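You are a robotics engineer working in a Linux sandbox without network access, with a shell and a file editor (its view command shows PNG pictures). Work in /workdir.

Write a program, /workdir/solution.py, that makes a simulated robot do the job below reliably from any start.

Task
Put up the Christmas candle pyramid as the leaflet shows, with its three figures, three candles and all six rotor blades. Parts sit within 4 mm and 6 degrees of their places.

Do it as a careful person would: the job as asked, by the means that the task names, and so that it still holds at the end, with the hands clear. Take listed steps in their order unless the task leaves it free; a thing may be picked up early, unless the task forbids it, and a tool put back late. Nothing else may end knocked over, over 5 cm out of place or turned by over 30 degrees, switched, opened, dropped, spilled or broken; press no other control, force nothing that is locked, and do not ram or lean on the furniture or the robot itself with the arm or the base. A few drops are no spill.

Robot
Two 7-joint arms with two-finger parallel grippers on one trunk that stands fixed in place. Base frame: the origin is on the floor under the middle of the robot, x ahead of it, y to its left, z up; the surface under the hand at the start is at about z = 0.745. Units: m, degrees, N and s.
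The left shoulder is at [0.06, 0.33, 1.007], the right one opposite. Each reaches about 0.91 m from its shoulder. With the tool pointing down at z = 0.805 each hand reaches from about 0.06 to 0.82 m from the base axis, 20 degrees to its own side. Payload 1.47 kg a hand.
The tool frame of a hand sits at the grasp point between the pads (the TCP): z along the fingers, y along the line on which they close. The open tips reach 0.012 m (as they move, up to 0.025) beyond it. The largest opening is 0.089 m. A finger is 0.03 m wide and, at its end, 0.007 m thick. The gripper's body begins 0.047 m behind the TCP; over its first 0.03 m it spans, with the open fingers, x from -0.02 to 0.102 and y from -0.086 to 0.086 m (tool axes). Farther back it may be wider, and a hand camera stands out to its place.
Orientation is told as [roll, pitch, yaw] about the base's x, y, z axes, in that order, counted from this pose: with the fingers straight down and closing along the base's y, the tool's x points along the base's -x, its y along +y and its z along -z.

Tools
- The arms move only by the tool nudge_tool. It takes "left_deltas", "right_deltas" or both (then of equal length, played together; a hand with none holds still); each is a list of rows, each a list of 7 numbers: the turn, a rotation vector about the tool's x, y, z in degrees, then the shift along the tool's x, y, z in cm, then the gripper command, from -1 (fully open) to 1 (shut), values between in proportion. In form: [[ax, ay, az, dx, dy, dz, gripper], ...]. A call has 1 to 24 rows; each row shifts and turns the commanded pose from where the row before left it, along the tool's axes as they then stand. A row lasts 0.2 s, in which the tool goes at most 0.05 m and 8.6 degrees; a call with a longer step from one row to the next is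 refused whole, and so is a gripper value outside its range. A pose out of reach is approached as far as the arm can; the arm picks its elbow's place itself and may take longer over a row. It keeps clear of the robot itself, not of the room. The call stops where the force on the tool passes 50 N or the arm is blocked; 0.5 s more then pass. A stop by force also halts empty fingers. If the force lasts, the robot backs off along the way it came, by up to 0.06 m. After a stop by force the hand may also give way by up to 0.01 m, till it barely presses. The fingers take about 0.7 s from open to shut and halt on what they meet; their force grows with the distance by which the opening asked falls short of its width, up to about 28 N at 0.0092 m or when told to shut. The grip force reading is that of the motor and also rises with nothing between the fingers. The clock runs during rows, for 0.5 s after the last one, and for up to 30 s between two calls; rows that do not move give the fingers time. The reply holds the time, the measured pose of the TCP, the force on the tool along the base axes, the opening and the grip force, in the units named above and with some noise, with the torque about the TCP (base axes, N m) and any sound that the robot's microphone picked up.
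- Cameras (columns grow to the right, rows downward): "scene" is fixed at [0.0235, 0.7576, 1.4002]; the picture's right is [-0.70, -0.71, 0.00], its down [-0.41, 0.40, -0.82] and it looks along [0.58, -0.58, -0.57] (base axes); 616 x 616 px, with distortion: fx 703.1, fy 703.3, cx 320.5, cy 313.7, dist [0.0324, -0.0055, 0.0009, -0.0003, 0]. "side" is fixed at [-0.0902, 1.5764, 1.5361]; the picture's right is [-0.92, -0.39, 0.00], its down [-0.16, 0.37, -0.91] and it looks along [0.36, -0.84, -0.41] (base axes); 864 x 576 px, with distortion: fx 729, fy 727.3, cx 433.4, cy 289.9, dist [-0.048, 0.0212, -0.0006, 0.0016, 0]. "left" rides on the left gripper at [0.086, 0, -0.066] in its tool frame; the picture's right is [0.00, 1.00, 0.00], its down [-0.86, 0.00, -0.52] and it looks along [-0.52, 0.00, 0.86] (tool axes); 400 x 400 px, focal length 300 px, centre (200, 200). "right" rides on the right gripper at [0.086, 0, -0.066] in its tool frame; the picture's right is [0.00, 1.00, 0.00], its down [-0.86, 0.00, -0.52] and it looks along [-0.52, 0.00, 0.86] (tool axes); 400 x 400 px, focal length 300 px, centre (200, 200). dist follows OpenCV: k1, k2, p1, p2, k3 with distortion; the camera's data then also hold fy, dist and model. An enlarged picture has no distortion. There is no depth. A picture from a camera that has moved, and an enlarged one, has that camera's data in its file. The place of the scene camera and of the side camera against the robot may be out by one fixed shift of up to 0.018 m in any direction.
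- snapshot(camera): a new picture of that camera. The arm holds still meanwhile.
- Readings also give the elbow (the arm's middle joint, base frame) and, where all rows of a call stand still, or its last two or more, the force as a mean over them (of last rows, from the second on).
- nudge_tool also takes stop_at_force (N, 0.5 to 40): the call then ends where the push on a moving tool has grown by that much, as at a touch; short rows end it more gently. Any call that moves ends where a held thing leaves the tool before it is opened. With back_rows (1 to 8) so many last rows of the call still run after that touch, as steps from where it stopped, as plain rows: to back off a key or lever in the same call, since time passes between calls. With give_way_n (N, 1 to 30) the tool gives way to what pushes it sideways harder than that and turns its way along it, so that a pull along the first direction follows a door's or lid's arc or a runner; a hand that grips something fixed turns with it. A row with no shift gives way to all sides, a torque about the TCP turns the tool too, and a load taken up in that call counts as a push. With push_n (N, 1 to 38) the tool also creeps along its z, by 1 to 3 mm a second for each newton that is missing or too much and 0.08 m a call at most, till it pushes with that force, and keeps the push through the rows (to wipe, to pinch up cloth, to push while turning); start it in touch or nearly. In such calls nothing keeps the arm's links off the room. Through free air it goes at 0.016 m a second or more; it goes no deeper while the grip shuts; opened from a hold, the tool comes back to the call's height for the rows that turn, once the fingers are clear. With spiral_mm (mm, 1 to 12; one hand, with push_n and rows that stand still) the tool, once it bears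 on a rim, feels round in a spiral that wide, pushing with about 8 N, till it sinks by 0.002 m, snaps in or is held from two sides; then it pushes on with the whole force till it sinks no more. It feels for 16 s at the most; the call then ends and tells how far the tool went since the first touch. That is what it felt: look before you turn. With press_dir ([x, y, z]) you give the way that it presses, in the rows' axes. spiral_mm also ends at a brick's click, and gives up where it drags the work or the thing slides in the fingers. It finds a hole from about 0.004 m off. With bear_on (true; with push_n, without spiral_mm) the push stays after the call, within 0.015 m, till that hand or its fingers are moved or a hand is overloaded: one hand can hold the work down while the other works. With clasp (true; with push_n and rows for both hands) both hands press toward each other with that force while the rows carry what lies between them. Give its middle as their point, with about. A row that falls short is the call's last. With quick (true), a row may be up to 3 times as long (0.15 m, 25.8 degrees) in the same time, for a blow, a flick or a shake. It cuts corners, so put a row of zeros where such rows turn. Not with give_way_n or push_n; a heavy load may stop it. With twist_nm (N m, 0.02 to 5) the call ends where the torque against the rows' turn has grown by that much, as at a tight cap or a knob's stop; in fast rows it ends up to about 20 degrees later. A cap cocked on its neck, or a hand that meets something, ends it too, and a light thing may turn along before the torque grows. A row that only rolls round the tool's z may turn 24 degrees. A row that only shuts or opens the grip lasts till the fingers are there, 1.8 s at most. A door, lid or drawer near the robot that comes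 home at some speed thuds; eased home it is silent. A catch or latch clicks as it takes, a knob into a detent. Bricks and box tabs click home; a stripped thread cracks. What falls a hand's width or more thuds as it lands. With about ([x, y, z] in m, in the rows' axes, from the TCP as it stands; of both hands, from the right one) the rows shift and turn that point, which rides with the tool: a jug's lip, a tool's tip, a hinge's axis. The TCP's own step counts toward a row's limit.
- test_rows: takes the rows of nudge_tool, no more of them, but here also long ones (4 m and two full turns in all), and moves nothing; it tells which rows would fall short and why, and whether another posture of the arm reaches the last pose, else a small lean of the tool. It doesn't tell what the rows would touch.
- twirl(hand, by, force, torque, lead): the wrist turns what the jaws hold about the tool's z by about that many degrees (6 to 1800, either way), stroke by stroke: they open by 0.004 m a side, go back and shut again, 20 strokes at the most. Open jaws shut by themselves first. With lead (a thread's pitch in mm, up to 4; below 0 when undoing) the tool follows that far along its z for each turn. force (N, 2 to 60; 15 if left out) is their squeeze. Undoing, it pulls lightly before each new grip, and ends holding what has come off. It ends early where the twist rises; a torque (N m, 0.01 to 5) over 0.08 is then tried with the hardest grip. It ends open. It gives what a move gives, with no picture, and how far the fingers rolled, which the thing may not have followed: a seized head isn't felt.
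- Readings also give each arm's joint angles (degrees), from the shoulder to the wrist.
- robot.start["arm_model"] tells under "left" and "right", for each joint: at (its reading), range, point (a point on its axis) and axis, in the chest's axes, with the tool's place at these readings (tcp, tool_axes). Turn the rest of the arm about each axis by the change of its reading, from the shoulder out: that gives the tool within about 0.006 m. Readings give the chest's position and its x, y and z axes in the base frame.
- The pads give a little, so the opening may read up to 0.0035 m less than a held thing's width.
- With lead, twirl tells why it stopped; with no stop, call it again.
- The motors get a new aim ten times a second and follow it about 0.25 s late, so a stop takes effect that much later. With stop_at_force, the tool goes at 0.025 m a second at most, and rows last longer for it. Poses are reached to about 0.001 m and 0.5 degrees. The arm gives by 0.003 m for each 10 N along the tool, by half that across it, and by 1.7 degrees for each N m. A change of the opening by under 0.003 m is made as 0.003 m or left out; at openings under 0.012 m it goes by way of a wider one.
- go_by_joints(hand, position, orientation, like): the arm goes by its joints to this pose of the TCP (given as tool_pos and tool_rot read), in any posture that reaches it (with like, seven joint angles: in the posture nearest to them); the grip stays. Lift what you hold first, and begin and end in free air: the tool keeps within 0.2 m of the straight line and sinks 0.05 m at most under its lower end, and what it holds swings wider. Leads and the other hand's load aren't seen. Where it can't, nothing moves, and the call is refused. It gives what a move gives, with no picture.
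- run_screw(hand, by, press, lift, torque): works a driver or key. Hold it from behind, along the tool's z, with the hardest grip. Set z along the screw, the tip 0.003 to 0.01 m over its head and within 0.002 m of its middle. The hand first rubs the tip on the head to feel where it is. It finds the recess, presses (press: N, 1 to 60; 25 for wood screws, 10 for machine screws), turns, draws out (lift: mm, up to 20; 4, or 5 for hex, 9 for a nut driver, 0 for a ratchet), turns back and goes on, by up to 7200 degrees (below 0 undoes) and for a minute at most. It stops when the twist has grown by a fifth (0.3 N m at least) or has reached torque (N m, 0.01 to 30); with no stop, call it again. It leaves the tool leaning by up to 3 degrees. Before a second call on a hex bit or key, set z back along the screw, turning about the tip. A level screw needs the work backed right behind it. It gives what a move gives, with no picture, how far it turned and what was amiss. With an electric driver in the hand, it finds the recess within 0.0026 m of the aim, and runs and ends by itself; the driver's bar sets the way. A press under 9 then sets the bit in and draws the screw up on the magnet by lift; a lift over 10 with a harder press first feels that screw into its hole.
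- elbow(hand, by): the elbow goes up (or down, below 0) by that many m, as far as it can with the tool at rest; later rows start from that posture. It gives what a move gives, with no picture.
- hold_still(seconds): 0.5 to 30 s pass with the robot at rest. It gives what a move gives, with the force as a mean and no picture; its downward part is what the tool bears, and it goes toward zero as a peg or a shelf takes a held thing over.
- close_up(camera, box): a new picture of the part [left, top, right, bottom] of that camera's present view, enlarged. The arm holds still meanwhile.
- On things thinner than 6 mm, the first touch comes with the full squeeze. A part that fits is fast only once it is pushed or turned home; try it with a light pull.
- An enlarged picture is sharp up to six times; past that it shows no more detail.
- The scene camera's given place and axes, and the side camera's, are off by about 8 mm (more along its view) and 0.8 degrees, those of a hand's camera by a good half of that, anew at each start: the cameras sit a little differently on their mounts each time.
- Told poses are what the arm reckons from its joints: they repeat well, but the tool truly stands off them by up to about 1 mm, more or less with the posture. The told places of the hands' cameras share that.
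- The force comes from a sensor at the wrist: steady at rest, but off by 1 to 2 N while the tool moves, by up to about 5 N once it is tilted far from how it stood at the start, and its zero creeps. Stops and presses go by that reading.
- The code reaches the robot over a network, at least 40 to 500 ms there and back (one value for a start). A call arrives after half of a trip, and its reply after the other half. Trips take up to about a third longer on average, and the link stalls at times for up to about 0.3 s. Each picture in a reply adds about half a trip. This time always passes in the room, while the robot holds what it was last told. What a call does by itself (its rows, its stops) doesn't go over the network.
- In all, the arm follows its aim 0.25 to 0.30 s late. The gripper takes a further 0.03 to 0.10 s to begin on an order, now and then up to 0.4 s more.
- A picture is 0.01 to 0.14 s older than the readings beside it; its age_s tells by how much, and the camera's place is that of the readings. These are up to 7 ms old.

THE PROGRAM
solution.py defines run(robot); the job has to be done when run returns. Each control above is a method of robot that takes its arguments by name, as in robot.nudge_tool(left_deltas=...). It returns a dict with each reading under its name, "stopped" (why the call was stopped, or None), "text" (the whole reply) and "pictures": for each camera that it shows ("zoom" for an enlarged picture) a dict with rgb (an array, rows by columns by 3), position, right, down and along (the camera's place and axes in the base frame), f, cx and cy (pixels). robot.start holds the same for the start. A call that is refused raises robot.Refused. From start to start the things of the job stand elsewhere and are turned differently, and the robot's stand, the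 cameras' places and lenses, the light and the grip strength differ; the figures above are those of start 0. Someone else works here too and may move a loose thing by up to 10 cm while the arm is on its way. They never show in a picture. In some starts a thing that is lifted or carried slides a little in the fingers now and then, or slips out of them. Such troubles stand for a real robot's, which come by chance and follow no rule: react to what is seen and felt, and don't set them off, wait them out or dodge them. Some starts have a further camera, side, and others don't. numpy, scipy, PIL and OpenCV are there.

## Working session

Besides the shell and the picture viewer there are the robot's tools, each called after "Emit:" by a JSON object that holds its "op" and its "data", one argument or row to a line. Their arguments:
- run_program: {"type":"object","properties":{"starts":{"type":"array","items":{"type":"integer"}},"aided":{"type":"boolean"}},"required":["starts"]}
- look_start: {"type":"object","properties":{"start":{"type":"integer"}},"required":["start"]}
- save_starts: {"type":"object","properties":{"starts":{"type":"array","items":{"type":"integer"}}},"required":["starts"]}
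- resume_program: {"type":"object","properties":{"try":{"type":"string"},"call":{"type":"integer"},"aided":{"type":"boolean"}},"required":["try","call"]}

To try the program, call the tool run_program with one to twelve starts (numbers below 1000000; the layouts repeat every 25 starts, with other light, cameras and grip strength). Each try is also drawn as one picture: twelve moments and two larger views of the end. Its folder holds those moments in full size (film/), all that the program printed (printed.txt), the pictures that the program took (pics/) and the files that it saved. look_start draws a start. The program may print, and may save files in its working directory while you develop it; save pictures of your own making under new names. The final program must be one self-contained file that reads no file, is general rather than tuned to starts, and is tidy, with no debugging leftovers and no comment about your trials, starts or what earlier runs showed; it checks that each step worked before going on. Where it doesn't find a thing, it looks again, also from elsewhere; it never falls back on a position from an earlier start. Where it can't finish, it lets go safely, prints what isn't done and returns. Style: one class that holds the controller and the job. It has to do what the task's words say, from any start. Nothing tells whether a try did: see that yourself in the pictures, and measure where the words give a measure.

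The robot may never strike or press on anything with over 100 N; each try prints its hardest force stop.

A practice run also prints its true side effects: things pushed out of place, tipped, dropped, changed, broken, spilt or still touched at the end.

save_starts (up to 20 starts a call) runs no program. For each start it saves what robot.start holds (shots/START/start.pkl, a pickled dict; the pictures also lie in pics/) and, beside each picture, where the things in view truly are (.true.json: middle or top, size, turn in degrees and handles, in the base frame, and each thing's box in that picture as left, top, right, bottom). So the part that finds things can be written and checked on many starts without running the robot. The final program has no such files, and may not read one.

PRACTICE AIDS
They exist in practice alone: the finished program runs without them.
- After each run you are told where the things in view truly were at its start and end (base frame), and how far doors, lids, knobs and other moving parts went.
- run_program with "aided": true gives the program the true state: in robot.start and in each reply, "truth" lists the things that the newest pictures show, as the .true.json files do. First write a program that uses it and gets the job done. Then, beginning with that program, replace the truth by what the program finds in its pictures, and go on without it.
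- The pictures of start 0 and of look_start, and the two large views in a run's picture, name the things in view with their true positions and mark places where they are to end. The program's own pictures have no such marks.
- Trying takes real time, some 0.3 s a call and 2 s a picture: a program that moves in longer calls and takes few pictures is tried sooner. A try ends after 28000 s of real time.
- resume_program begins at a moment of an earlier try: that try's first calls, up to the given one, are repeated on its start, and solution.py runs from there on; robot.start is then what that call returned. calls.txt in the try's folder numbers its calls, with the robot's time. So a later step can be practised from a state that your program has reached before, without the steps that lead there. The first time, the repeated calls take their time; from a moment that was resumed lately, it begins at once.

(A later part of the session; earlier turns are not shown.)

```bash
cd /workdir; sed -n 760,1080p src/e_job.py
```

```text
        hand, thing, place = plan.hand, plan.thing, self.seat_under(plan.thing)
        thing.presses += 1
        self.slide(hand, -(place.off[2, 3] + 4 * MM) * thing.pose[:3, 2], MM, touch=8)
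        self.let_go(hand, plan.width)
        self.verify(hand, thing, place.holder, place.seat)

    def take(self, plan):
        """Looks closely at a thing, grips it and lifts it."""
        hand, thing = plan.hand, plan.thing
        if not self.inspect(plan):
            self.lose(thing)
            raise Setback(f"the {thing.kind} is not where it was")
        if self.note_if_seated(thing):
            return
        idle = self.grasp(plan)
        if self.seat_under(thing) and (thing.presses < 2 or thing.kind == "blade"):
            self.press_home(plan)
            return
        thing.gripped = inverse(self.tool(hand)) @ thing.pose
        thing.gripped[1, 3] -= apply(thing.gripped @ plan.grip, PADS[:3, 3])[1]
        thing.in_hand, thing.width, thing.stop, thing.origin = thing.gripped, plan.width, plan.stop, thing.pose
        thing.tries, self.held[hand] = 0, thing
        self.lift(hand, idle)

    def lift(self, hand, idle):
        """Lifts the gripped part; if its peg binds, so that the tray's weight hangs on it, sets it back."""
        load, start = self.held[hand], self.aim[hand]
        most = 1.1 + 0.2 * load.failures + 0.7 * (load.kind == "turntable")
        for rise in (5 * MM, LIFT - 5 * MM):
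            if not self.slide(hand, rise * UP, 3 * MM, touch=15) or (idle - self.force(hand)) @ UP > most:
                self.glide(hand, start @ shift(0, 0, MM), 2 * MM, touch=4)
                self.release(hand)
                raise Setback(f"the {load.kind} is caught")

    def release(self, hand):
        load = self.held[hand]
        load.pose, self.held[hand] = self.load_pose(hand), None
        self.let_go(hand, load.width)

    def resting_places(self, load, attitude):
        """Sets of poses in which to leave a held part, from the best to the last resort."""
        yield [load.origin if load.stop is None else load.stop]
        for rise, way in product((0, 0.012, 0.025), (LYING.get(load.kind, np.eye(4)), attitude)):
            yield [shift(0, 0, rise) @ pose for pose in self.stopovers(load, way)]

    def put_down(self, hand):
        """Sets the held part on its stop-over, or else where it came from or on any free place."""
        load = self.held[hand]
        for poses in filter(None, self.resting_places(load, self.load_pose(hand))):
            choice = self.best_hold(hand, poses, np.zeros(len(poses)), LIFT)
            if choice is not None and self.reach(hand, shift(0, 0, LIFT) @ choice):
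                break
        else:
            raise Setback(f"there is no place for the {load.kind}")
        if self.slide(hand, (0.008 - LIFT) * UP, 4 * MM, touch=4):
            self.slide(hand, -0.011 * UP, MM, touch=3)
        self.release(hand)
        load.moves += 1

    def insert(self, hand, goal):
        """Feels the held part into its seat, where goal is its pose; False if it found no way in."""
        load, axis, across = self.held[hand], goal[:3, 2], self.tool(hand)[:3, 1]
        depth, spacing = SEATS[load.kind].depth, (0.8 if load.kind == "blade" else 2.0) * MM
        # The camera is less sure along its line of sight than across it, so most tries lie that way.
        ways = spacing * np.array([unit(np.cross(across, axis)), unit(across - (across @ axis) * axis)])
        spots = sorted(product(range(-4, 5), range(-2, 3)), key=lambda spot: spot[0] ** 2 + 3 * spot[1] ** 2)

        def offset():
            return (self.load_pose(hand) - goal)[:3, 3]

        rim = depth
        for spot in spots[:5 + 6 * load.tries]:
            self.slide(hand, (rim + 2.5 * MM - offset() @ axis) * axis, 2 * MM, touch=4)
            miss = offset() - (offset() @ axis) * axis - spot @ ways
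            if norm(miss) > 0.3 * MM:
                self.slide(hand, -0.85 * miss)
            self.slide(hand, -(offset() @ axis + 5 * MM) * axis, MM, touch=3.5)
            if offset() @ axis < rim - depth / 2:
                self.slide(hand, -(max(offset() @ axis, 0) + 5 * MM) * axis, MM, touch=7)
                return True
            rim = np.clip(offset() @ axis, rim, depth + 2 * MM)
        self.slide(hand, (SEATS[load.kind].free + 0.015 - offset() @ axis) * axis, 3 * MM)
        return False

    def choose_seat(self, hand):
        """The pose on its holder for the held part; None if the grip allows none."""
        load = self.held[hand]
        holder, seats, extras = self.seat_costs(load.kind)
        tool = self.best_hold(hand, [holder.pose @ seat for seat in seats], extras, SEATS[load.kind].free + 0.02)
        return None if tool is None else inverse(holder.pose) @ tool @ load.in_hand

    def place(self, hand, seat):
        """Brings the held part to its place, looking on the way, sets it in and checks it."""
        load = self.held[hand]
        holder, free = self.all_of(SEATS[load.kind].holder)[0], SEATS[load.kind].free
        pegs = self.all_of("pillar") if load.kind == "yoke" else []

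        def hover(height):
            return holder.pose @ seat @ shift(0, 0, free + height) @ inverse(load.in_hand)

        def mouth(radius):
            ring = around(66, 10, 3) if pegs else around(radius, free / MM, 8)
            return (holder.pose @ seat @ np.array(ring))[:, :3, 3]

        def outline():
            return apply(self.load_pose(hand), thinned(load.shape.skin, load.shape.radius / 4))

        self.move(hand, self.outlook(hand, hover(0.035), mouth(8), [holder, *pegs], hover(0.01), (0, -25, 25)))
        views = [self.picture(hand)]
        if not self.locate_holder(holder, views):
            self.find_plinth()
            if load.tries and holder.parent:
                self.check_assembly()
            raise Setback(f"the {holder.kind} is not where it was")
        grip_view = self.picture(hand, outline(), 30)
        if not self.check_grip(grip_view) or load.tries:
            views += self.side_views(hand, np.vstack([outline(), mouth(12)]))
            self.measure_grip([grip_view, *views[1:]])
        seat = self.choose_seat(hand)
        if seat is None:
            raise Setback(f"the {load.kind} can't be set in with this grip")
        self.move(hand, self.outlook(hand, hover(0.012), mouth(8), [holder, *pegs], self.tool(hand)))
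        views.append(self.picture(hand, mouth(30)))
        if self.locate(holder, views, PLAY[holder.kind], pegs) < SEEN:
            raise Setback(f"the {holder.kind} can't be made out")
        self.move(hand, hover(0.007))
        views.append(self.picture(hand, np.vstack([mouth(15), outline()])))
        self.check_grip(views[-1])
        self.locate(holder, views, np.multiply(PLAY[holder.kind], 0.5), pegs)
        self.glide(hand, hover(0.004), 2 * MM, touch=4)
        if not self.insert(hand, holder.pose @ seat):
            raise Setback(f"the {load.kind} did not go in")
        self.release(hand)
        self.verify(hand, load, holder, seat)

    def verify(self, hand, thing, holder, seat):
        """Checks that a thing has stayed in its place."""
        thing.pose = holder.pose @ seat
        shown = [thing, holder] if thing.kind == "blade" else [thing]
        view = self.picture(hand, np.vstack([apply(part.pose, part.shape.skin) for part in shown]))
        if thing.kind == "blade":
            thing.parent, thing.seat, thing.pose = holder, seat, thing.pose @ DROOP
            if not (self.locate_holder(holder, [view]) and self.is_home(thing, [view])):
                self.check_rotor()
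        elif not self.is_home(thing, [view]):
            self.look_again(thing)

    def is_home(self, thing, views, slack=0.0):
        """Whether the views show a thing that was set in its place all the way in."""
        pose, support = fit([(view, thing.shape, np.eye(4)) for view in views], thing.pose, (0.7, 0.7, 2.5, 3, 3, 3),
                            thing.pose, self.surroundings(thing))
        before, thing.pose, thing.parent = (thing.pose, thing.parent), pose, None
        if support > SEEN and self.note_if_seated(thing, slack):
            return True
        thing.pose, thing.parent = before
        return False

    def look_again(self, thing):
        """Measures a thing anew from two sides."""
        middle = apply(thing.pose, thing.shape.middle)
        views = self.survey([(middle, 0.16 + thing.shape.radius, 20, side) for side in (35, -35)])
        if thing.parent and thing.parent.kind in ("turntable", "hub"):
            self.locate_holder(thing.parent, views)
        if self.locate(thing, views, (2.5, 2.5, 2.5, 5, 5, 5)) < SEEN:
            self.lose(thing)
            raise Setback(f"the {thing.kind} is not where it should be")
        if not self.children(thing):
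            thing.parent = None
            self.note_if_seated(thing)

    # ------------------------------------------------------------ the job

    def get_ready(self):
        """Raises the hands and checks their cameras."""
        for hand in HANDS:
            self.slide(hand, max(0, 1.08 - self.tool(hand)[2, 3]) * UP, 0.04)
        for hand, outward in (("right", -1), ("left", 1)):
            self.clear_for(hand)
            results = []
            for side in (10, 25, -5, 40):
                if not results or results[-1][1] < 0.68:
                    self.go_to(hand, [shift(0.58, outward * 0.2, 1.05) @ leaning(-outward * side, 48)])
                    results.append(self.calibrate(hand))
            self.mount_error[hand] = max(results, key=lambda result: result[1])[0]

    def deliver(self, hand):
        """Sets the held part in if it is due and the grip allows it, else puts it down."""
        load = self.busy_with = self.held[hand]
        seat = self.choose_seat(hand) if load.stop is None and load.tries < 4 and load.kind in self.due() else None
        try:
            if seat is None:
                self.put_down(hand)
            else:
                self.place(hand, seat)
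        finally:
            load.tries += 1

    def line_up(self, blade):
        """Turns the rotor if that makes a blade easier to set in; tells whether it did."""
        hub = self.all_of("hub")[0]
        angle = int(np.clip(self.best_spin(hub, blade), -90, 90)) if blade.spins < 4 else 0
        plan = angle and self.plan_spin(hub, angle)
        if plan:
            blade.spins += 1
            self.spin(plan, angle)
        return bool(plan)

    def fetch(self, loose):
        """Takes one of the parts that are due: awkward ones first, while there is a choice of places."""
        loose.sort(key=lambda thing: (self.is_covered(thing), thing.failures // 2, -round(tilt(thing.pose) / 20)))
        for thing in loose:
            self.busy_with = thing
            if thing.kind == "blade" and not self.seat_under(thing) and self.line_up(thing):
                return
            plan = self.plan(thing)
            if plan:
                self.take(plan)
                return
        self.look_again(self.busy_with)
        raise Setback(f"no grip suits the {self.busy_with.kind}")

    def check_rotor(self):
        """Looks over the rotor, and closely at any blade that seems amiss."""
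        hub = self.all_of("hub")[0]
        views = self.survey([(hub.pose[:3, 3], 0.33, 20, side) for side in (35, -35)])
        if not self.locate_holder(hub, views):
            self.look_again(hub)
        for blade in self.children(hub):
            known = blade.pose
            if self.is_home(blade, views, 2.5 * MM):
                blade.pose = known
            else:
                self.look_again(blade)

    def check_assembly(self):
        """Looks over all that has been put up, and closely at any part that should show but doesn't."""
        plinth = self.all_of("plinth")[0]
        views = self.survey([(plinth.pose[:3, 3] + 0.05 * UP, 0.36, 35, side) for side in (40, -40)])
        self.locate(plinth, views, PLAY["plinth"])
        for holder in self.all_of("turntable"):
            if holder.parent:
                self.locate_holder(holder, views)
        for part in self.family(plinth)[1:]:
            if part.kind == "hub":
                self.check_rotor()
            elif part.kind != "blade" and self.shows(views, part, 120):
                sights = [(view, part.shape, np.eye(4)) for view in views]
                if fit(sights, part.pose, (1.5, 1.5, 1.5, 2, 2, 2), others=self.surroundings(part))[1] < 0.7 * SEEN:
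                    self.look_again(part)

    def advance(self):
        """Takes the next step of the job."""
        holding, self.busy_with = [hand for hand in HANDS if self.held[hand]], None
        loose = [thing for thing in self.all_of(*self.due()) if not thing.parent]
        can_go_on = loose and not self.clues and not set(self.missing()) & set(FIXTURES)
        if holding:
            self.deliver(holding[0])
        elif self.missing() and not (can_go_on and self.vain_searches >= 2):
            self.search()
        elif loose:
            self.fetch(loose)
        else:
            self.final_checks += 1
            if self.final_checks <= 2:
                self.check_assembly()
            self.finished = not self.due()

    def recover(self):
        """After a setback: counts it against the thing in hand, and lifts the hands out of tight spots."""
        if self.busy_with:
            self.busy_with.failures += 1
        for hand in HANDS:
            if self.room(hand, self.joints(hand)[None])[0] < 5 * MM:
                self.slide(hand, 0.02 * UP, 4 * MM, touch=5)

    def build(self):
        setbacks = 0
        for _ in range(250):
            if self.finished or setbacks >= 40 or self.vain_searches >= 5:
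                break
            try:
                self.advance()
            except (Setback, self.robot.Refused) as setback:
                print(f"Setback: {setback}.")
                setbacks += 1
                with suppress(Setback):
                    self.recover()

    def leave(self):
        """Lets go of whatever is still held, and takes the hands clear."""
        for hand in HANDS:
            with suppress(Setback):
                if self.held[hand]:
                    self.put_down(hand)
            with suppress(Setback):
                if self.held[hand]:
                    self.slide(hand, (TABLE - self.tool(hand)[2, 3]) * UP, 4 * MM, touch=3)
                    self.release(hand)
        for hand in HANDS:
            with suppress(Setback):
                self.park(hand)

    def run(self):
        try:
            with suppress(Setback):
                self.get_ready()
            self.build()
        finally:
            self.leave()
            undone = [f"{self.to_do(kind)} x {kind}" for kinds in ORDER for kind in kinds if self.to_do(kind)]
            print("Not done: " + ", ".join(undone) if undone else "The pyramid is up.")


def run(robot):
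    PyramidBuilder(robot).run()
```

```bash
cd /workdir; cat src/a_geo.py src/b_parts.py
```

```text
"""Puts up the candle pyramid in the leaflet's order, guided by the two hand cameras."""
from contextlib import suppress
from itertools import product
from types import SimpleNamespace as Record

import cv2
import numpy as np
from scipy.spatial.transform import Rotation

MM = 1e-3
UP = np.array([0.0, 0.0, 1.0])
TABLE = 0.745
HANDS = ("left", "right")


# ---------------------------------------------------------------- poses (4 x 4 matrices)

def shift(x=0.0, y=0.0, z=0.0):
    pose = np.eye(4)
    pose[:3, 3] = x, y, z
    return pose


def turn(axis, degrees):
    pose = np.eye(4)
    pose[:3, :3] = Rotation.from_rotvec(np.radians(degrees) * np.eye(3)["xyz".index(axis)]).as_matrix()
    return pose


def screw(step):
    """The pose made of a shift (first three numbers) and a rotation vector (last three)."""
    pose = shift(*step[:3])
    pose[:3, :3] = Rotation.from_rotvec(step[3:]).as_matrix()
    return pose


def spun(point, degrees):
    """A turn about the upright through a point."""
    return shift(*point) @ turn("z", degrees) @ shift(*-point)


def inverse(pose):
    return np.linalg.inv(pose)


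def apply(pose, points):
    return points @ np.swapaxes(pose[..., :3, :3], -1, -2) + (
        pose[:3, 3] if pose.ndim == 2 else pose[..., None, :3, 3])


def norm(vectors):
    return np.linalg.norm(vectors, axis=-1)


def unit(vectors):
    return vectors / np.maximum(norm(vectors), 1e-12)[..., None]


def angle_between(a, b):
    return np.degrees(np.arccos(np.clip(np.sum(unit(a) * unit(b), -1), -1, 1)))


def heading(vector):
    return np.degrees(np.arctan2(vector[..., 1], vector[..., 0]))


def polar(radius, degrees):
    return radius * np.array([np.cos(np.radians(degrees)), np.sin(np.radians(degrees)), 0.0])


# ---------------------------------------------------------------- solids (given in mm)

def distance_field(outline):
    """Signed distance to a plane polygon, as a function of two coordinate arrays."""
    cell = max(0.06 * MM, float(np.ptp(outline, axis=0).max()) / 700)
    low = outline.min(0) - 12 * MM
    size = np.ceil((outline.max(0) + 12 * MM - low) / cell).astype(int)
    inside = np.zeros(size[::-1], np.uint8)
    cv2.fillPoly(inside, [np.round((outline - low) / cell * 16).astype(np.int32)], 1, shift=4)
    field = np.float16(cell * (cv2.distanceTransform(1 - inside, cv2.DIST_L2, 5)
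                               - np.maximum(cv2.distanceTransform(inside, cv2.DIST_L2, 5) - 1, 0)))

    def distance(a, b):
        i, j = (a - low[0]) / cell, (b - low[1]) / cell
        near_i, near_j = np.clip(i, 0, size[0] - 1), np.clip(j, 0, size[1] - 1)
        return (field[(near_j + 0.5).astype(int), (near_i + 0.5).astype(int)]
                + cell * np.maximum(np.abs(i - near_i), np.abs(j - near_j)))
    return distance


def along(a, b, spacing):
    count = max(1, int(round(norm(b - a) / spacing)))
    return a + (b - a) * ((np.arange(count) + 0.5) / count)[:, None]


def edge_rows(points, tangent, face_a, face_b):
    """Edge samples: place, direction and the two faces' normals (zero for a sharp edge)."""
    rows = np.stack(np.broadcast_arrays(points, tangent, face_a, face_b), -2).reshape(-1, 4, 3).copy()
    rows[angle_between(rows[:, 2], rows[:, 3]) > 32, 2:] = 0
    return rows


def lathe(profile, colour, pose=np.eye(4), spacing=MM):
    """A turned solid; its profile of (radius, height) runs from the axis round the outside back to it."""
    profile = np.array(profile, float) * MM
    field = distance_field(np.vstack([profile, profile[::-1] * [-1, 1]]))
    ways = unit(np.diff(profile, axis=0))
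    normals = ways[:, ::-1] * [1, -1]

    def sweep(flat, angles):
        flat = np.reshape(flat, (-1, 1, 2))
        return np.stack(np.broadcast_arrays(flat[..., 0] * np.cos(angles), flat[..., 0] * np.sin(angles),
                                            flat[..., 1]), -1)

    def ring(radius, gap):
        return np.linspace(0, 2 * np.pi, max(8, int(2 * np.pi * radius / gap)), endpoint=False)

    edges, skin, meridians = [], [], np.radians(np.arange(0, 360, 6.0))
    for i, (a, b) in enumerate(zip(profile, profile[1:])):
        if i:
            angles = ring(a[0], spacing)
            edges.append(edge_rows(sweep(a, angles), sweep([1, 0], angles + np.pi / 2),
                                   sweep(normals[i - 1], angles), sweep(normals[i], angles)))
        if abs(normals[i, 0]) > 0.1:
            edges.append(edge_rows(sweep(along(a, b, spacing), meridians), sweep(ways[i], meridians),
                                   sweep(normals[i], meridians - np.radians(3)),
                                   sweep(normals[i], meridians + np.radians(3))))
        skin += [sweep(p, ring(p[0], 2 * spacing))[0] for p in np.vstack([a, along(a, b, 2 * spacing)])]
    return solid(edges, skin, lambda p: field(np.hypot(p[..., 0], p[..., 1]), p[..., 2]), colour, pose)


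def prism(outline, low, high, colour, pose=np.eye(4), spacing=MM):
    """A counter-clockwise outline, drawn out along z."""
    field = distance_field(np.array(outline, float) * MM)
    corners = np.pad(np.array(outline, float) * MM, ((0, 0), (0, 1)))
    low, high = low * MM, high * MM
    ways = unit(np.roll(corners, -1, 0) - corners)
    normals = np.cross(ways, UP)
    edges, skin = [], []
    for i, (a, b) in enumerate(zip(corners, np.roll(corners, -1, 0))):
        for z, face in ((low, -UP), (high, UP)):
            edges.append(edge_rows(along(a, b, spacing) + z * UP, ways[i], normals[i], face))
        edges.append(edge_rows(along(a + low * UP, a + high * UP, spacing), UP, normals[i - 1], normals[i]))
        skin += [np.vstack([a, along(a, b, 2 * spacing)]) + z * UP
                 for z in np.linspace(low, high, 2 + int((high - low) / (2.5 * spacing)))]
    x, y = np.meshgrid(*[np.arange(a, b, 2 * spacing) for a, b in zip(corners.min(0)[:2], corners.max(0))])
    x, y = x[field(x, y) < 0], y[field(x, y) < 0]
    skin += [np.stack([x, y, np.full_like(x, z)], -1) for z in (low, high)]

    def distance(p):
        flat, tall = field(p[..., 0], p[..., 1]), np.maximum(low - p[..., 2], p[..., 2] - high)
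        return np.hypot(np.maximum(flat, 0), np.maximum(tall, 0)) + np.minimum(np.maximum(flat, tall), 0)
    return solid(edges, skin, distance, colour, pose)


def solid(edges, skin, distance, colour, pose):
    edges, back = np.vstack(edges) @ pose[:3, :3].T, inverse(pose)
    edges[:, 0] += pose[:3, 3]
    return Record(edges=edges, skin=apply(pose, np.vstack(skin)), colour=colour,
                  distance=lambda p: distance(apply(back, p)))


def rounded(corners, radii):
    """An outline with its corners rounded off."""
    corners, outline = np.array(corners, float), []
    for a, b, c, radius in zip(np.roll(corners, 1, 0), corners, np.roll(corners, -1, 0), radii):
        back, on = unit(a - b), unit(c - b)
        half = np.radians(angle_between(back, on)) / 2
        middle = b + unit(back + on) * radius / np.sin(half)
        first = heading(b + back * radius / np.tan(half) - middle)
        outline += [middle + polar(radius, first + step)[:2]
                    for step in np.linspace(0, 180 - 2 * np.degrees(half), 6)] if radius else [b]
    return outline


def box(x0, x1, y0, y1):
    return [(x0, y0), (x1, y0), (x1, y1), (x0, y1)]


def body(solids, holes=()):
    """Solids joined into one rigid body, less its holes."""
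    def distance(p):
        depth = np.min([s.distance(p) for s in solids], 0)
        return np.max([depth] + [-h.distance(p) for h in holes], 0)

    edges = np.vstack([s.edges for s in (*solids, *holes)])
    skin = np.vstack([s.skin for s in solids])
    colours = np.concatenate([[s.colour] * len(s.skin) for s in solids])
    bare = np.abs(distance(skin)) < 0.3 * MM
    middle = (skin.min(0) + skin.max(0)) / 2
    return Record(edges=edges[np.abs(distance(edges[:, 0])) < 0.3 * MM], skin=skin[bare], colours=colours[bare],
                  distance=distance, middle=middle, half=skin.max(0) - middle, radius=norm(skin - middle).max())


def thinned(points, cell):
    return points[np.unique(np.round(points / cell), axis=0, return_index=True)[1]]


# ---------------------------------------------------------------- pictures

def project(view, points):
    local = apply(inverse(view.pose), points)
    return view.f * local[..., :2] / np.maximum(local[..., 2:], 1e-3) + view.centre


def sample(image, pixels):
    """Interpolated image values at an array of (column, row)."""
    flat = pixels.reshape(-1, 2).astype(np.float32)
    grid = np.resize(flat, (-(-len(flat) // 1024), 1024, 2))
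    values = cv2.remap(image, grid, None, cv2.INTER_LINEAR, borderMode=cv2.BORDER_REPLICATE)
    return values.reshape(-1, *image.shape[2:])[:len(flat)].reshape(pixels.shape[:-1] + image.shape[2:])


def framed(view, pixels, margin=2):
    return np.all((pixels > margin) & (pixels < np.array(view.rgb.shape[1::-1]) - 1 - margin), -1)


def hidden(points, eye, bodies):
    """Which points the (shape, pose) bodies hide from the eye."""
    covered = np.zeros(len(points), bool)
    for shape, pose in bodies:
        start, end = apply(inverse(pose), points), apply(inverse(pose), eye)
        way = unit(end - start)
        nearest = np.sum((shape.middle - start) * way, 1)
        chord = np.sqrt(np.maximum(shape.radius ** 2 - norm(start + nearest[:, None] * way - shape.middle) ** 2, 0))
        gone, last = np.maximum(nearest - chord, 0.8 * MM), np.minimum(nearest + chord, norm(end - start))
        live = np.flatnonzero(~covered & (gone < last))
        while len(live):
            depth = shape.distance(start[live] + gone[live, None] * way[live])
            covered[live] = depth < -0.1 * MM
            gone[live] += np.maximum(depth, 0.8 * MM)
            live = live[~covered[live] & (gone[live] < last[live])]
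    return covered


def visible_edges(view, shape, pose, others, most):
    """Points and directions of the edges of a body that the view should show."""
    eye = view.pose[:3, 3]
    sight = apply(inverse(pose), eye) - shape.edges[:, 0]
    edges = shape.edges[np.sum(shape.edges[:, 2] * sight, 1) * np.sum(shape.edges[:, 3] * sight, 1) <= 0]
    points, ways = apply(pose, edges[:, 0]), edges[:, 1] @ pose[:3, :3].T
    # Edges that run away from the camera are foreshortened, and thinned out to match.
    luck = np.random.default_rng(0).random(len(points))
    keep = np.flatnonzero(framed(view, project(view, points))
                          & (luck < 1.2 * norm(np.cross(ways, unit(eye - points)))))
    keep = keep[np.linspace(0, len(keep) - 1, min(len(keep), most)).astype(int)]
    keep = keep[~hidden(points[keep], eye, [(shape, pose), *view.hand, *view.load, *others])]
    return points[keep], ways[keep]


def edge_strength(view, pixels, normals, reach):
    """How clearly an edge runs through each pixel offset along each normal (0 to 1)."""
    offsets = np.arange(-reach - 1, reach + 1.01, 0.5)
    lines = pixels[:, None] + offsets[:, None] * normals[:, None]
    aside = (normals[:, ::-1] * [1.5, -1.5])[:, None]
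    left, middle, right = (sample(view.tone, lines + k * aside) for k in (-1, 0, 1))
    across = norm((left + middle + right)[:, 4:] - (left + middle + right)[:, :-4]) / 3
    strength = np.maximum(across - norm(left - right)[:, 2:-2], 0)
    around = cv2.dilate(across, np.ones((1, 5), np.uint8))
    clear = strength ** 2 / (strength ** 2 + 0.05 ** 2)
    return clear * (across / np.maximum(around, 1e-6)) ** 12 * framed(view, lines[:, 2:-2], 0)


def fit(sights, pose, spread, frame=None, others=(), search=True):
    """Moves a rigid group until its edges lie on those in the pictures.

    sights lists (view, shape, the shape's pose in the group). spread tells how far the group may be
    off, along and about the axes of frame (mm, degrees). Returns the pose and the share of its edges
    that the pictures confirm.
    """
    if frame is None and sights:
        frame = shift(*apply(pose @ sights[0][2], sights[0][1].middle))
    scale = np.r_[np.multiply(spread[:3], MM), np.radians(spread[3:])]
    start, total, support, count = pose, np.zeros(6), 0.0, 0
    for stage, widths in enumerate(((2.5, 1.8, 1.3), (1.8, 1.3, 1.0, 0.8), (1.0, 0.8, 0.8))):
        slopes, tables = [], []
        for view, shape, offset in sights:
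            points, ways = visible_edges(view, shape, pose @ offset, others, 500)
            if len(points):
                pixels = project(view, points)
                normals = unit(project(view, points + 1e-4 * ways) - pixels)[:, ::-1] * [1, -1]
                moved = [apply(frame @ screw(step) @ inverse(frame), points) for step in np.diag(scale) / 100]
                slopes.append(np.stack([np.sum((project(view, p) - pixels) * normals, 1) for p in moved], 1) * 100)
                tables.append((view, pixels, normals))
        count = sum(map(len, slopes))
        if count < 25:
            return start, 0.0
        slope = np.vstack(slopes)
        reach = int(np.clip(2 * np.percentile(norm(slope), 80), 6, 90)) if search and not stage else 6
        table = np.vstack([edge_strength(*entry, reach) for entry in tables])
        offsets = np.arange(-reach, reach + 0.01, 0.5)
        step = best_guess(table, slope, reach) if search and not stage else np.zeros(6)
        for width in np.repeat(widths, 2):
            pull = table * np.exp(-0.5 * ((offsets - (slope @ step)[:, None]) / width) ** 2)
            mass = pull.sum(1)
            weighted = slope.T * (mass / (mass + 0.5) / (12 * width ** 2))
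            step = np.linalg.solve(weighted @ slope + np.eye(6),
                                   weighted @ (pull @ offsets / np.maximum(mass, 1e-9)) - total)
        total += step
        pose = frame @ screw(step * scale) @ inverse(frame) @ pose
        support = (table * (np.abs(offsets - (slope @ step)[:, None]) < 1.1)).max(1).mean()
    return pose, support * min(1.0, count / 80)


def best_guess(table, slope, reach):
    """A random search, coarse to fine, for the step that puts most edges on strong ones."""
    luck = np.random.default_rng(0)
    some = np.linspace(0, len(table) - 1, min(len(table), 220)).astype(int)
    table, slope = table[some], slope[some]
    best, scatter = np.zeros((1, 6)), 1.0
    axes, gains = np.linalg.svd(slope / np.sqrt(len(slope)), full_matrices=False)[:0:-1]
    for width in np.geomspace(max(reach / 9, 1.5), 1.2, 5):
        size = 2 * int(width * 1.5) + 1
        smooth = cv2.GaussianBlur(cv2.dilate(table, np.ones((1, size), np.uint8)), (0, 0), width * 1.4, sigmaY=0.01)
        smooth = np.pad(smooth, ((0, 0), (1, 1)))
        noise = luck.normal(size=(4000, 6)) * (scatter if len(best) == 1 else np.minimum(0.6, 1.2 * width / (gains + 1e-9)))
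        steps = np.vstack([best, best[luck.integers(len(best), size=len(noise))] + noise @ axes])
        columns = np.clip(2 * (steps @ slope.T + reach) + 1.5, 0, smooth.shape[1] - 1).astype(int)
        score = smooth[np.arange(len(smooth)), columns].mean(1) - 0.006 * np.sum(steps ** 2, 1)
        best = steps[np.argsort(-score)[:25]]
    return best[0]


# ---------------------------------------------------------------- the kit (mm; z is up as each part ends)

def turned(outline, colour, pose=np.eye(4), spacing=MM):
    """A turned solid from the (radius, height) corners of its outside."""
    return lathe([(0, outline[0][1]), *outline, (0, outline[-1][1])], colour, pose, spacing)


def around(radius, height, count, first=0):
    return [turn("z", first + 360 * i / count) @ shift(radius * MM, 0, height * MM) for i in range(count)]


def tray(racks):
    rims = [(-135, -131, -130, 130), (131, 135, -130, 130), (-135, 135, -130, -126), (-135, 135, 126, 130)]
    return body([prism(box(-134, 134, -129, 129), 0, 6, "blue", spacing=3 * MM),
                 *[prism(box(*rim), 5, 9.5, "pale", spacing=2 * MM) for rim in rims],
                 *[prism(box(*rack[:4]), 5, rack[4], "pale", spacing=2 * MM) for rack in racks]])


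FIGURE_FOOT = turned([(2.2, 0), (3, 0.8), (3, 8), (9, 8.01), (9, 11)], "pale")
SHAPES = {
    "plinth": body(
        [turned([(94.9, 0), (94.9, 16)], "dark", spacing=2 * MM),
         turned([(11, 15), (11, 18), (4, 18.01), (4, 25.8), (2.8, 27)], "brass", spacing=0.6 * MM),
         *[turned([(15, 15), (15, 18), (9.6, 18.01), (9.6, 31), (8.4, 31), (7.3, 29.8), (7.3, 18)], "brass", place,
                  0.6 * MM) for place in around(77, 0, 3)]],
        [turned([(4.2, 4), (4.2, 15.1), (5.1, 16), (5.11, 17)], "", place, 0.6 * MM) for place in around(66, 0, 3, 60)]),
    "turntable": body(
        [turned([(48, 0), (48, 11), (11, 11.01), (11, 34), (6.4, 34), (5.2, 32.8), (5.2, 14)], "pale")],
        [turned([(3.25, 2), (3.25, 10.2), (4.1, 11), (4.11, 12)], "", place, 0.5 * MM) for place in around(32, 0, 3)]),
    "fir": body([FIGURE_FOOT, turned([(3.6, 10), (3.6, 16.1), (13.45, 16.11), (7, 28.8), (12, 28.81), (7, 41.5),
                                      (9.15, 41.51), (0.8, 60)], "green")]),
    "snowman": body([FIGURE_FOOT,
                     turned([(6, 10.8), (10, 13), (11.95, 16.3), (11.95, 25.8), (10.4, 28.8), (6.5, 31.3), (6.5, 34),
                             (9, 36.4), (9, 43), (7.3, 45.8), (5, 47)], "white"),
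                     turned([(6.8, 31.2), (8.4, 32.5), (6.8, 33.9)], "red"),
                     turned([(9.45, 46.7), (9.45, 48.2), (5.9, 48.21), (6.45, 58)], "black")]),
    "candle": body([turned([(6.2, 0), (7, 0.8), (7, 51.8), (4, 54.8)], "red"), turned([(0.7, 54), (0.7, 60.5)], "white")]),
    "pillar": body([turned([(3.1, 0), (4, 0.9), (4, 10), (7, 10.01), (7, 23), (5, 25.8), (7, 29.5), (5.4, 33.5), (6.6, 51),
                            (7, 72), (5.4, 94), (7, 98), (5, 101.7), (7, 104.5), (7, 117), (4, 117.01), (4, 126.1),
                            (3.1, 127)], "pale")]),
    "shaft": body([turned([(4, 0), (5, 1), (5, 111.5), (4.3, 112.2)], "dark"),
                   turned([(2.5, 111), (2.5, 122.2), (1.3, 123.4)], "steel", spacing=0.5 * MM)]),
    "yoke": body([turned([(15, 0), (15, 8)], "dark"), *[turned([(11, 0), (11, 8)], "dark", end) for end in around(66, 0, 3)],
                  *[prism(box(9, 61, -7.8, 7.8), 0, 8, "dark", arm) for arm in around(0, 0, 3)]],
                 [turned([(radius - 0.9, -1), (radius, 0), (radius, 8), (radius - 0.9, 9)], "", place, 0.6 * MM)
                  for radius, place in [(5.9, np.eye(4))] + [(4.5, end) for end in around(66, 0, 3)]]),
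    "hub": body([turned([(28, 0), (28, 14), (6, 14.01), (4.9, 26), (7.9, 30), (7.9, 37), (2, 47)], "red")],
                [prism(box(-4.2, 4.2, -2.75, 2.75), -14, 0, "", slot, 0.5 * MM) for slot in around(18, 14, 6)]),
    "blade": body([prism(rounded([(24, -10.1), (96, -23.1), (96, 23.1), (24, 10.1)], [3, 12.2, 12.2, 3]), -1.05, 1.05,
                         "pale", shift(0, 0, 5.2 * MM) @ turn("x", 32)),
                   prism(box(-4.5, 29.5, -4.4, 4.4), 0, 10.3, "pale", spacing=0.5 * MM),
                   prism(box(-3.95, 3.95, -2.4, 2.4), -11, 0.5, "pale", spacing=0.5 * MM)]),
    "frame tray": tray([(85, 115.5, -116, 116, 18)]),
    "blade tray": tray([(-117.6, -89.7, -120, 120, 15.5), (-49.6, 114.4, 96.2, 121.8, 20), (-49.6, 114.4, -26.3, -1.3, 20)]),
    "leaflet": body([prism(box(0, 2, -210.5, 210.5), 0, 313, "white", shift(0, 0, 3 * MM) @ turn("y", 29.5), 3 * MM)]),
}
```

```bash
cd /workdir; cat src/c_arm.py src/d_grip.py
```

```text
# ---------------------------------------------------------------- arms and hands

TOOL_DOWN = np.diag([-1.0, 1.0, -1.0, 1.0])
WIDEST = 88.8 * MM
CAMERA = shift(0.086, 0, -0.066) @ turn("y", -31.1) @ turn("z", 90)
FINGER = body([prism(rounded(box(-14.66, 14.66, -38.3, -1), [2.83] * 4), 0.09, 2.5, "black"),
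               prism(rounded(box(-16.08, 16.08, -39.73, 0), [0, 0, 3.68, 3.68]), 2, 7, "black"),
               prism(rounded(box(-8, 8, -50, -6.52), [0, 0, 7.9, 7.9]), 6, 14, "black")])
FINGER_POINTS = thinned(np.vstack([FINGER.edges[:, 0], thinned(FINGER.skin, 6 * MM)]), 3 * MM)
# Balls (x, y, z, radius in mm, tool axes) round the gripper's body, its rear box and its camera.
HAND_BALLS = MM * np.array(
    [(x, y, -54, 9) for x in (-14, 23) for y in range(-40, 41, 16)]
    + [(4, y, -72, 27) for y in (-25, 0, 25)] + [(2, y, -100, 35) for y in (-17, 17)]
    + [(0, y, -130, 38) for y in (-10, 10)] + [(0, 0, -165, 45), (0, 0, -205, 48), (0, 0, -250, 50)]
    + [(-43, y, z, 17) for y in (-7, 7) for z in (-91, -108)]
    + [(92, 0, -81, 22), (70, 0, -100, 10), (52, 0, -112, 12)])


def tip_depth(gap):
    """How far the fingertips reach beyond the TCP at this opening."""
    return np.sqrt(0.055 ** 2 - (gap / 2 - 0.009) ** 2) - 0.0299


def finger_poses(gap):
    return [turn("z", side) @ shift(0, -gap / 2, tip_depth(gap)) @ turn("x", 90) for side in (0, 180)]


def hand_balls(gap):
    """Balls round the hand without its fingers."""
    root = np.array([0, gap / 2 + 0.011, tip_depth(gap) - 0.045, 0.011])
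    knuckle = np.array([0, 0.049 + 0.43 * gap * (1.15 - 2.2 * gap), -0.044 - 3.0 * gap ** 2, 0.009])
    links = np.linspace(root, knuckle, 4)
    return np.vstack([HAND_BALLS, links, links * [1, -1, 1, 1]])


def hand_bodies(tool, gap):
    """The fingers and the rest of a hand, as (shape, pose) bodies that hide things."""
    balls = hand_balls(gap)
    rest = Record(distance=lambda p: np.min(norm(p[:, None] - balls[:, :3]) - balls[:, 3], 1), middle=-0.15 * UP, radius=0.16)
    return [(FINGER, tool @ pose) for pose in finger_poses(gap)] + [(rest, tool)]


def whole_hand(gap):
    """Dots on the fingers, and balls with a margin round the rest of the hand."""
    return np.vstack([dots(apply(pose, FINGER_POINTS)) for pose in finger_poses(gap)] + [hand_balls(gap) + [0, 0, 0, 2 * MM]])


def hand_sketch(gap):
    """A few dots on the fingertips and a few balls on the body: the parts that mostly are in the way."""
    corners = MM * np.array([(x, y, z) for x, y in ((-15, -1.1), (0, 0), (15, -1.1)) for z in (0.1, 7)])
    balls = hand_balls(gap) + [0, 0, 0, 2 * MM]
    return np.vstack([dots(apply(pose, corners)) for pose in finger_poses(gap)]
                     + [balls[balls[:, 3] > 16 * MM], balls[-8::4], balls[-5::4]])


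def leaning(azimuth, pitch):
    """The tool pointing down and, by pitch, toward azimuth, which is also the camera's side."""
    return turn("z", azimuth) @ turn("y", -pitch) @ turn("x", 180)


def arm_chain(start, hand):
    model = start["arm_model"][hand]
    chest, tool = shift(*start["chest position"]), shift(*model["tcp"])
    chest[:3, :3], tool[:3, :3] = np.transpose(start["chest axes"]), np.transpose(model["tool_axes"])
    limits = np.radians(model["range"]) + np.radians([6, -6])
    limits[1, 0], limits[3] = np.radians(-60), np.radians([38, 165])
    return Record(rest=np.radians(model["at"]), low=limits[:, 0], high=limits[:, 1], tool=chest @ tool,
                  points=apply(chest, np.array(model["point"])), axes=unit(np.array(model["axis"])) @ chest[:3, :3].T)


def forward(arm, joints):
    """Tool poses, and the joints' places and axes, for rows of joint angles."""
    frame = np.tile(np.eye(4), (len(joints), 1, 1))
    places, axes = [], []
    for point, axis, angles in zip(arm.points, arm.axes, (joints - arm.rest).T[..., None, None]):
        places.append(frame[:, :3, :3] @ point + frame[:, :3, 3])
        axes.append(frame[:, :3, :3] @ axis)
        cross = np.cross(np.eye(3), axis)
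        frame[:, :3, :3] = frame[:, :3, :3] @ (np.eye(3) + np.sin(angles) * cross + (1 - np.cos(angles)) * cross @ cross)
        frame[:, :3, 3] = places[-1] - frame[:, :3, :3] @ point
    return frame @ arm.tool, np.stack(places, 1), np.stack(axes, 1)


def first_guess(arm, poses):
    """Elbow-up joint angles that point the arm at the poses and turn the hand their way."""
    joints = np.tile(np.radians([0, 15, 0, 105, 0, 50, 0]), (len(poses), 1))
    wrists = poses[:, :3, 3] - 0.25 * poses[:, :3, 2]
    joints[:, 0] = np.radians(heading(wrists - arm.points[0])) * arm.axes[0, 2]
    tools, _, axes = forward(arm, joints)
    change = np.swapaxes(tools[:, :3, :3], 1, 2) @ poses[:, :3, :3]
    twist = np.arctan2(change[:, 1, 0] - change[:, 0, 1], change[:, 0, 0] + change[:, 1, 1])
    joints[:, 6] = twist * np.sum(axes[:, 6] * tools[:, :3, 2], 1)
    return joints


def solve(arm, poses, seeds=None):
    """Joint angles for the poses, and how awkward each posture is (infinite where none is found)."""
    poses = np.reshape(poses, (-1, 4, 4))
    joints = first_guess(arm, poses) if seeds is None else np.array(np.broadcast_to(seeds, (len(poses), 7)))
    strain, freedom = np.full(len(poses), np.inf), np.array([1, 1, 0.35, 1, 1, 1, 1])
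    live = np.flatnonzero(norm(poses[:, :3, 3] - 0.247 * poses[:, :3, 2] - arm.points[0]) < 0.72)
    for damping in np.geomspace(3e-3, 1e-5, 24):
        if not len(live):
            break
        tools, places, axes = forward(arm, joints[live])
        twist = Rotation.from_matrix(poses[live, :3, :3] @ np.swapaxes(tools[:, :3, :3], 1, 2)).as_rotvec()
        error = np.hstack([poses[live, :3, 3] - tools[:, :3, 3], 0.25 * twist])
        slopes = np.dstack([np.cross(axes, tools[:, None, :3, 3] - places), 0.25 * axes]) * freedom[:, None]
        square = np.swapaxes(slopes, 1, 2) @ slopes
        there = norm(error) < 0.3 * MM
        room = np.minimum(joints[live] - arm.low, arm.high - joints[live])[there]
        strain[live[there]] = (np.sum(np.exp(-room / 0.15), 1) + 0.25 * np.sum(joints[live[there]][:, [2, 4]] ** 2, 1)
                               + 0.01 / np.sqrt(np.linalg.eigvalsh(square[there])[:, 0] + 1e-6))
        step = (slopes @ np.linalg.solve(square + damping * np.eye(6), error[..., None]))[~there, :, 0] * freedom
        live = live[~there]
        step *= 0.5 / np.maximum(np.abs(step).max(1, keepdims=True), 0.5)
        joints[live] = np.clip(joints[live] + step, arm.low, arm.high)
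    return joints, strain


def link_balls(arm, joints):
    """Balls round the forearm and upper arm, for rows of joint angles."""
    _, places, axes = forward(arm, joints)
    shoulder, elbow, wrist = places[:, 0], places[:, 3], places[:, 4]
    back = axes[:, 4] * np.sign(np.sum(axes[:, 4] * (elbow - wrist), 1))[:, None]
    middles = [wrist + back * gone for gone in np.linspace(0, 0.3, 6)]
    middles += [elbow + (shoulder - elbow) * share for share in (0, 0.25, 0.5)]
    return np.pad(np.stack(middles, 1), ((0, 0), (0, 0), (0, 1)), constant_values=0.065)


def carried(poses, balls):
    """Balls given in a frame, at each of that frame's poses."""
    middles = apply(poses, balls[..., :3])
    return np.concatenate([middles, np.broadcast_to(balls[..., 3:], middles.shape[:-1] + (1,))], -1)


def dots(points, radius=0.0):
    return np.pad(points, ((0, 0), (0, 1)), constant_values=radius)


def clearance(balls, things, horizon=0.03, table=True):
    """For each row of balls, the least gap to the table and to the things, up to horizon."""
    gaps = np.minimum(balls[..., 2] - balls[..., 3] - (TABLE if table else -np.inf), horizon)
    low = (balls[..., :3] - balls[..., 3:]).reshape(-1, 3).min(0, initial=np.inf)
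    high = (balls[..., :3] + balls[..., 3:]).reshape(-1, 3).max(0, initial=-np.inf)
    for thing in things:
        middle, extent = apply(thing.pose, thing.shape.middle), np.abs(thing.pose[:3, :3]) @ thing.shape.half + horizon
        if np.any((middle + extent < low) | (middle - extent > high)):
            continue
        near = norm(balls[..., :3] - middle) - balls[..., 3] - thing.shape.radius < gaps
        local = apply(inverse(thing.pose), balls[near][:, :3])
        rough = norm(np.maximum(np.abs(local - thing.shape.middle) - thing.shape.half, 0)) - balls[near][:, 3]
        close = rough < gaps[near]
        rough[close] = thing.shape.distance(local[close]) - balls[near][close, 3]
        gaps[near] = np.minimum(gaps[near], rough)
    return gaps.min(-1)


def mount_error(sights):
    """The displacement of the fingers as a hand camera sees them, and how well it is confirmed."""
    error, _ = max((fit(sights, shift(0, 0, depth * MM), (3, 3, 5, 0.5, 0.5, 0.5), CAMERA)
                    for depth in (0, -6, 6, -12, 12)), key=lambda result: result[1])
    error, _ = fit(sights, error, (2, 2, 3, 0.7, 0.7, 0.7), CAMERA)
    return fit(sights, error, (2, 2, 3, 1, 1, 1), CAMERA, search=False)


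# ---------------------------------------------------------------- grips and seats

ORDER = (("turntable",), FIGURES, ("candle",), ("pillar",), ("shaft",), ("yoke",), ("hub",), ("blade",))


def seating(holder, places, depth, free=None):
    """What takes a part, its places there, and the heights above them at which it enters and is free (mm)."""
    return Record(holder=holder, places=places, depth=depth * MM, free=(free or depth) * MM)


SEATS = {"turntable": seating("plinth", around(0, 18, 1), 9),
         **dict.fromkeys(FIGURES, seating("turntable", around(32, 3, 3), 8)),
         "candle": seating("plinth", around(77, 18, 3), 13), "pillar": seating("plinth", around(66, 6, 3, 60), 10),
         "shaft": seating("turntable", around(0, 14, 1), 20), "yoke": seating("plinth", around(0, 123, 1, 60), 10, 33),
         "hub": seating("shaft", around(0, 112.2, 1), 11), "blade": seating("hub", around(18, 14, 6), 11)}
# How far each holder may be from where it was last seen (mm along, and degrees about, x, y and z).
PLAY = {"plinth": (2, 2, 1.5, 0.3, 0.3, 1), "turntable": (2, 2, 1.5, 0.5, 0.5, 5), "shaft": (2, 2, 1.5, 1, 1, 1),
        "hub": (2, 2, 1.5, 3, 3, 5)}
LYING = {**dict.fromkeys(FIGURES, turn("y", 94)), **dict.fromkeys(RODS, turn("y", 90)), "blade": turn("y", 10) @ turn("x", -32)}
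DROOP = turn("y", 4)
KEYED = ("yoke", "blade")
TIP = tip_depth(0.014)
PADS = shift(0, 0, TIP - 0.01)
BACK_OFF = shift(0, 0, -0.045)
LIFT = 0.03
SLACK = 4 * MM


def rod_grips(low, high, width):
    """Grips across a round part, with the pads on its band from low to high (mm)."""
    band, grips = np.linspace(low, high, 30)[:, None] * MM * UP, []
    for pitch, depth, aside in product(range(-135, 136, 15), (3.5, 5.5, 9, 14), (-12.5, -6.5, 0, 6.5, 12.5)):
        pose = shift(*band.mean(0)) @ leaning(0, pitch) @ shift(aside * MM, 0, depth * MM - TIP)
        local = apply(inverse(pose), band) / MM
        inset = np.minimum(14.6 - np.abs(local[:, 0]), TIP / MM - 1 - local[:, 2])
        if inset.max() > (2.4 if high - low < 5 else 1.9):
            cost = 2 / min(inset.max(), 7) + 3 / (4 + (high - low) * np.mean(inset > 0)) + 0.01 * abs(aside)
            grips.append(Record(pose=pose, width=width * MM, cost=cost + min(((pitch - 25) / 65) ** 2, 2), exact=True))
    return grips


def bar_grips(first, last, height, width, places, floors, roll=0):
    """Grips with the pads' lower corners on the sides of a bar that runs along x (mm).

    A rolled grip holds the bar by its edges, which is good enough only for moving it aside.
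    """
    face = MM * np.array(list(product(np.arange(first, last), [0], np.arange(0.5, height))))
    rolled = shift(0, 0, height / 2 * MM) @ turn("x", roll) @ shift(0, 0, -height / 2 * MM)
    across, grips = np.abs(rolled[1, 1:3]) @ [width, height] * MM, []
    for azimuth, pitch, x, z in product((0, 180), (-25, -15, 5, 15, 25, 35, 45, 55), places, floors):
        pose = shift(x * MM, 0, z * MM) @ leaning(azimuth, pitch) @ shift(np.sign(pitch) * 16 * MM, 0, -TIP)
        local = apply(inverse(pose), face)
        area = np.sum((np.abs(local[:, 0]) < 14.6 * MM) & (local[:, 2] < TIP - MM))
        if area > 30:
            grips.append(Record(pose=rolled @ pose, width=across, exact=not roll,
                                cost=60 / area + ((pitch - 30) / 60) ** 2 + bool(roll)))
    return grips


def usable(kind, grips):
    """The grips in which only the pads touch the part."""
    part = [Record(shape=SHAPES[kind], pose=np.eye(4))]
    balls = carried(np.array([grip.pose for grip in grips]), whole_hand(grips[0].width + 3 * MM))
    return [grip for grip, gap in zip(grips, clearance(balls, part, table=False)) if gap > 1.1 * MM]


GRIPS = {kind: [grip for grips in sorts for grip in usable(kind, grips)] for kind, sorts in {
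    "turntable": [rod_grips(17, 33, 22)], "fir": [rod_grips(15.5, 17.5, 26.9), rod_grips(28, 30, 24)],
    "snowman": [rod_grips(17, 25, 24), rod_grips(37, 47.5, 20)], "candle": [rod_grips(28, 50, 14)],
    "pillar": [rod_grips(97, 117, 14)], "shaft": [rod_grips(89, 111, 10)], "hub": [rod_grips(29.5, 37.5, 15.8)],
    "yoke": [bar_grips(15, 55, 8, 15.6, (22, 28, 34, 40, 46), (1.5,))],
    "blade": [bar_grips(-4, 23, 10.3, 8.8, range(-4, 23, 3), (-2, 1.5, 4)),
              *[bar_grips(-4, 23, 10.3, 8.8, (-4, 2, 8, 14, 20), (-1, 2), roll) for roll in (-30, 30, 60)]]}.items()}


def spins(kind):
    """Turns about a part's own axis after which it looks, or serves, the same."""
    return np.array(around(0, 0, {"blade": 1, "yoke": 3}.get(kind, 24)))


def levelled(kind, pose):
    """The pose; that of a round part is spun about its axis until its y is level."""
    return pose @ turn("z", heading(pose[2, :2])) if kind not in KEYED and abs(pose[2, 2]) < 0.95 else pose


def tilt(pose):
    return angle_between(pose[:3, 2], UP)


def twist(a, b):
    """The turn from one pose to another, as a rotation vector in the first one's axes."""
    return Rotation.from_matrix(a[:3, :3].T @ b[..., :3, :3]).as_rotvec()


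def squeeze(gaps):
    """A cost for passing things this closely; infinite where it would mean touching them."""
    return np.where(gaps > MM, 1.5 * np.exp(-np.maximum(gaps - MM, 0) / (3 * MM)), np.inf)
```

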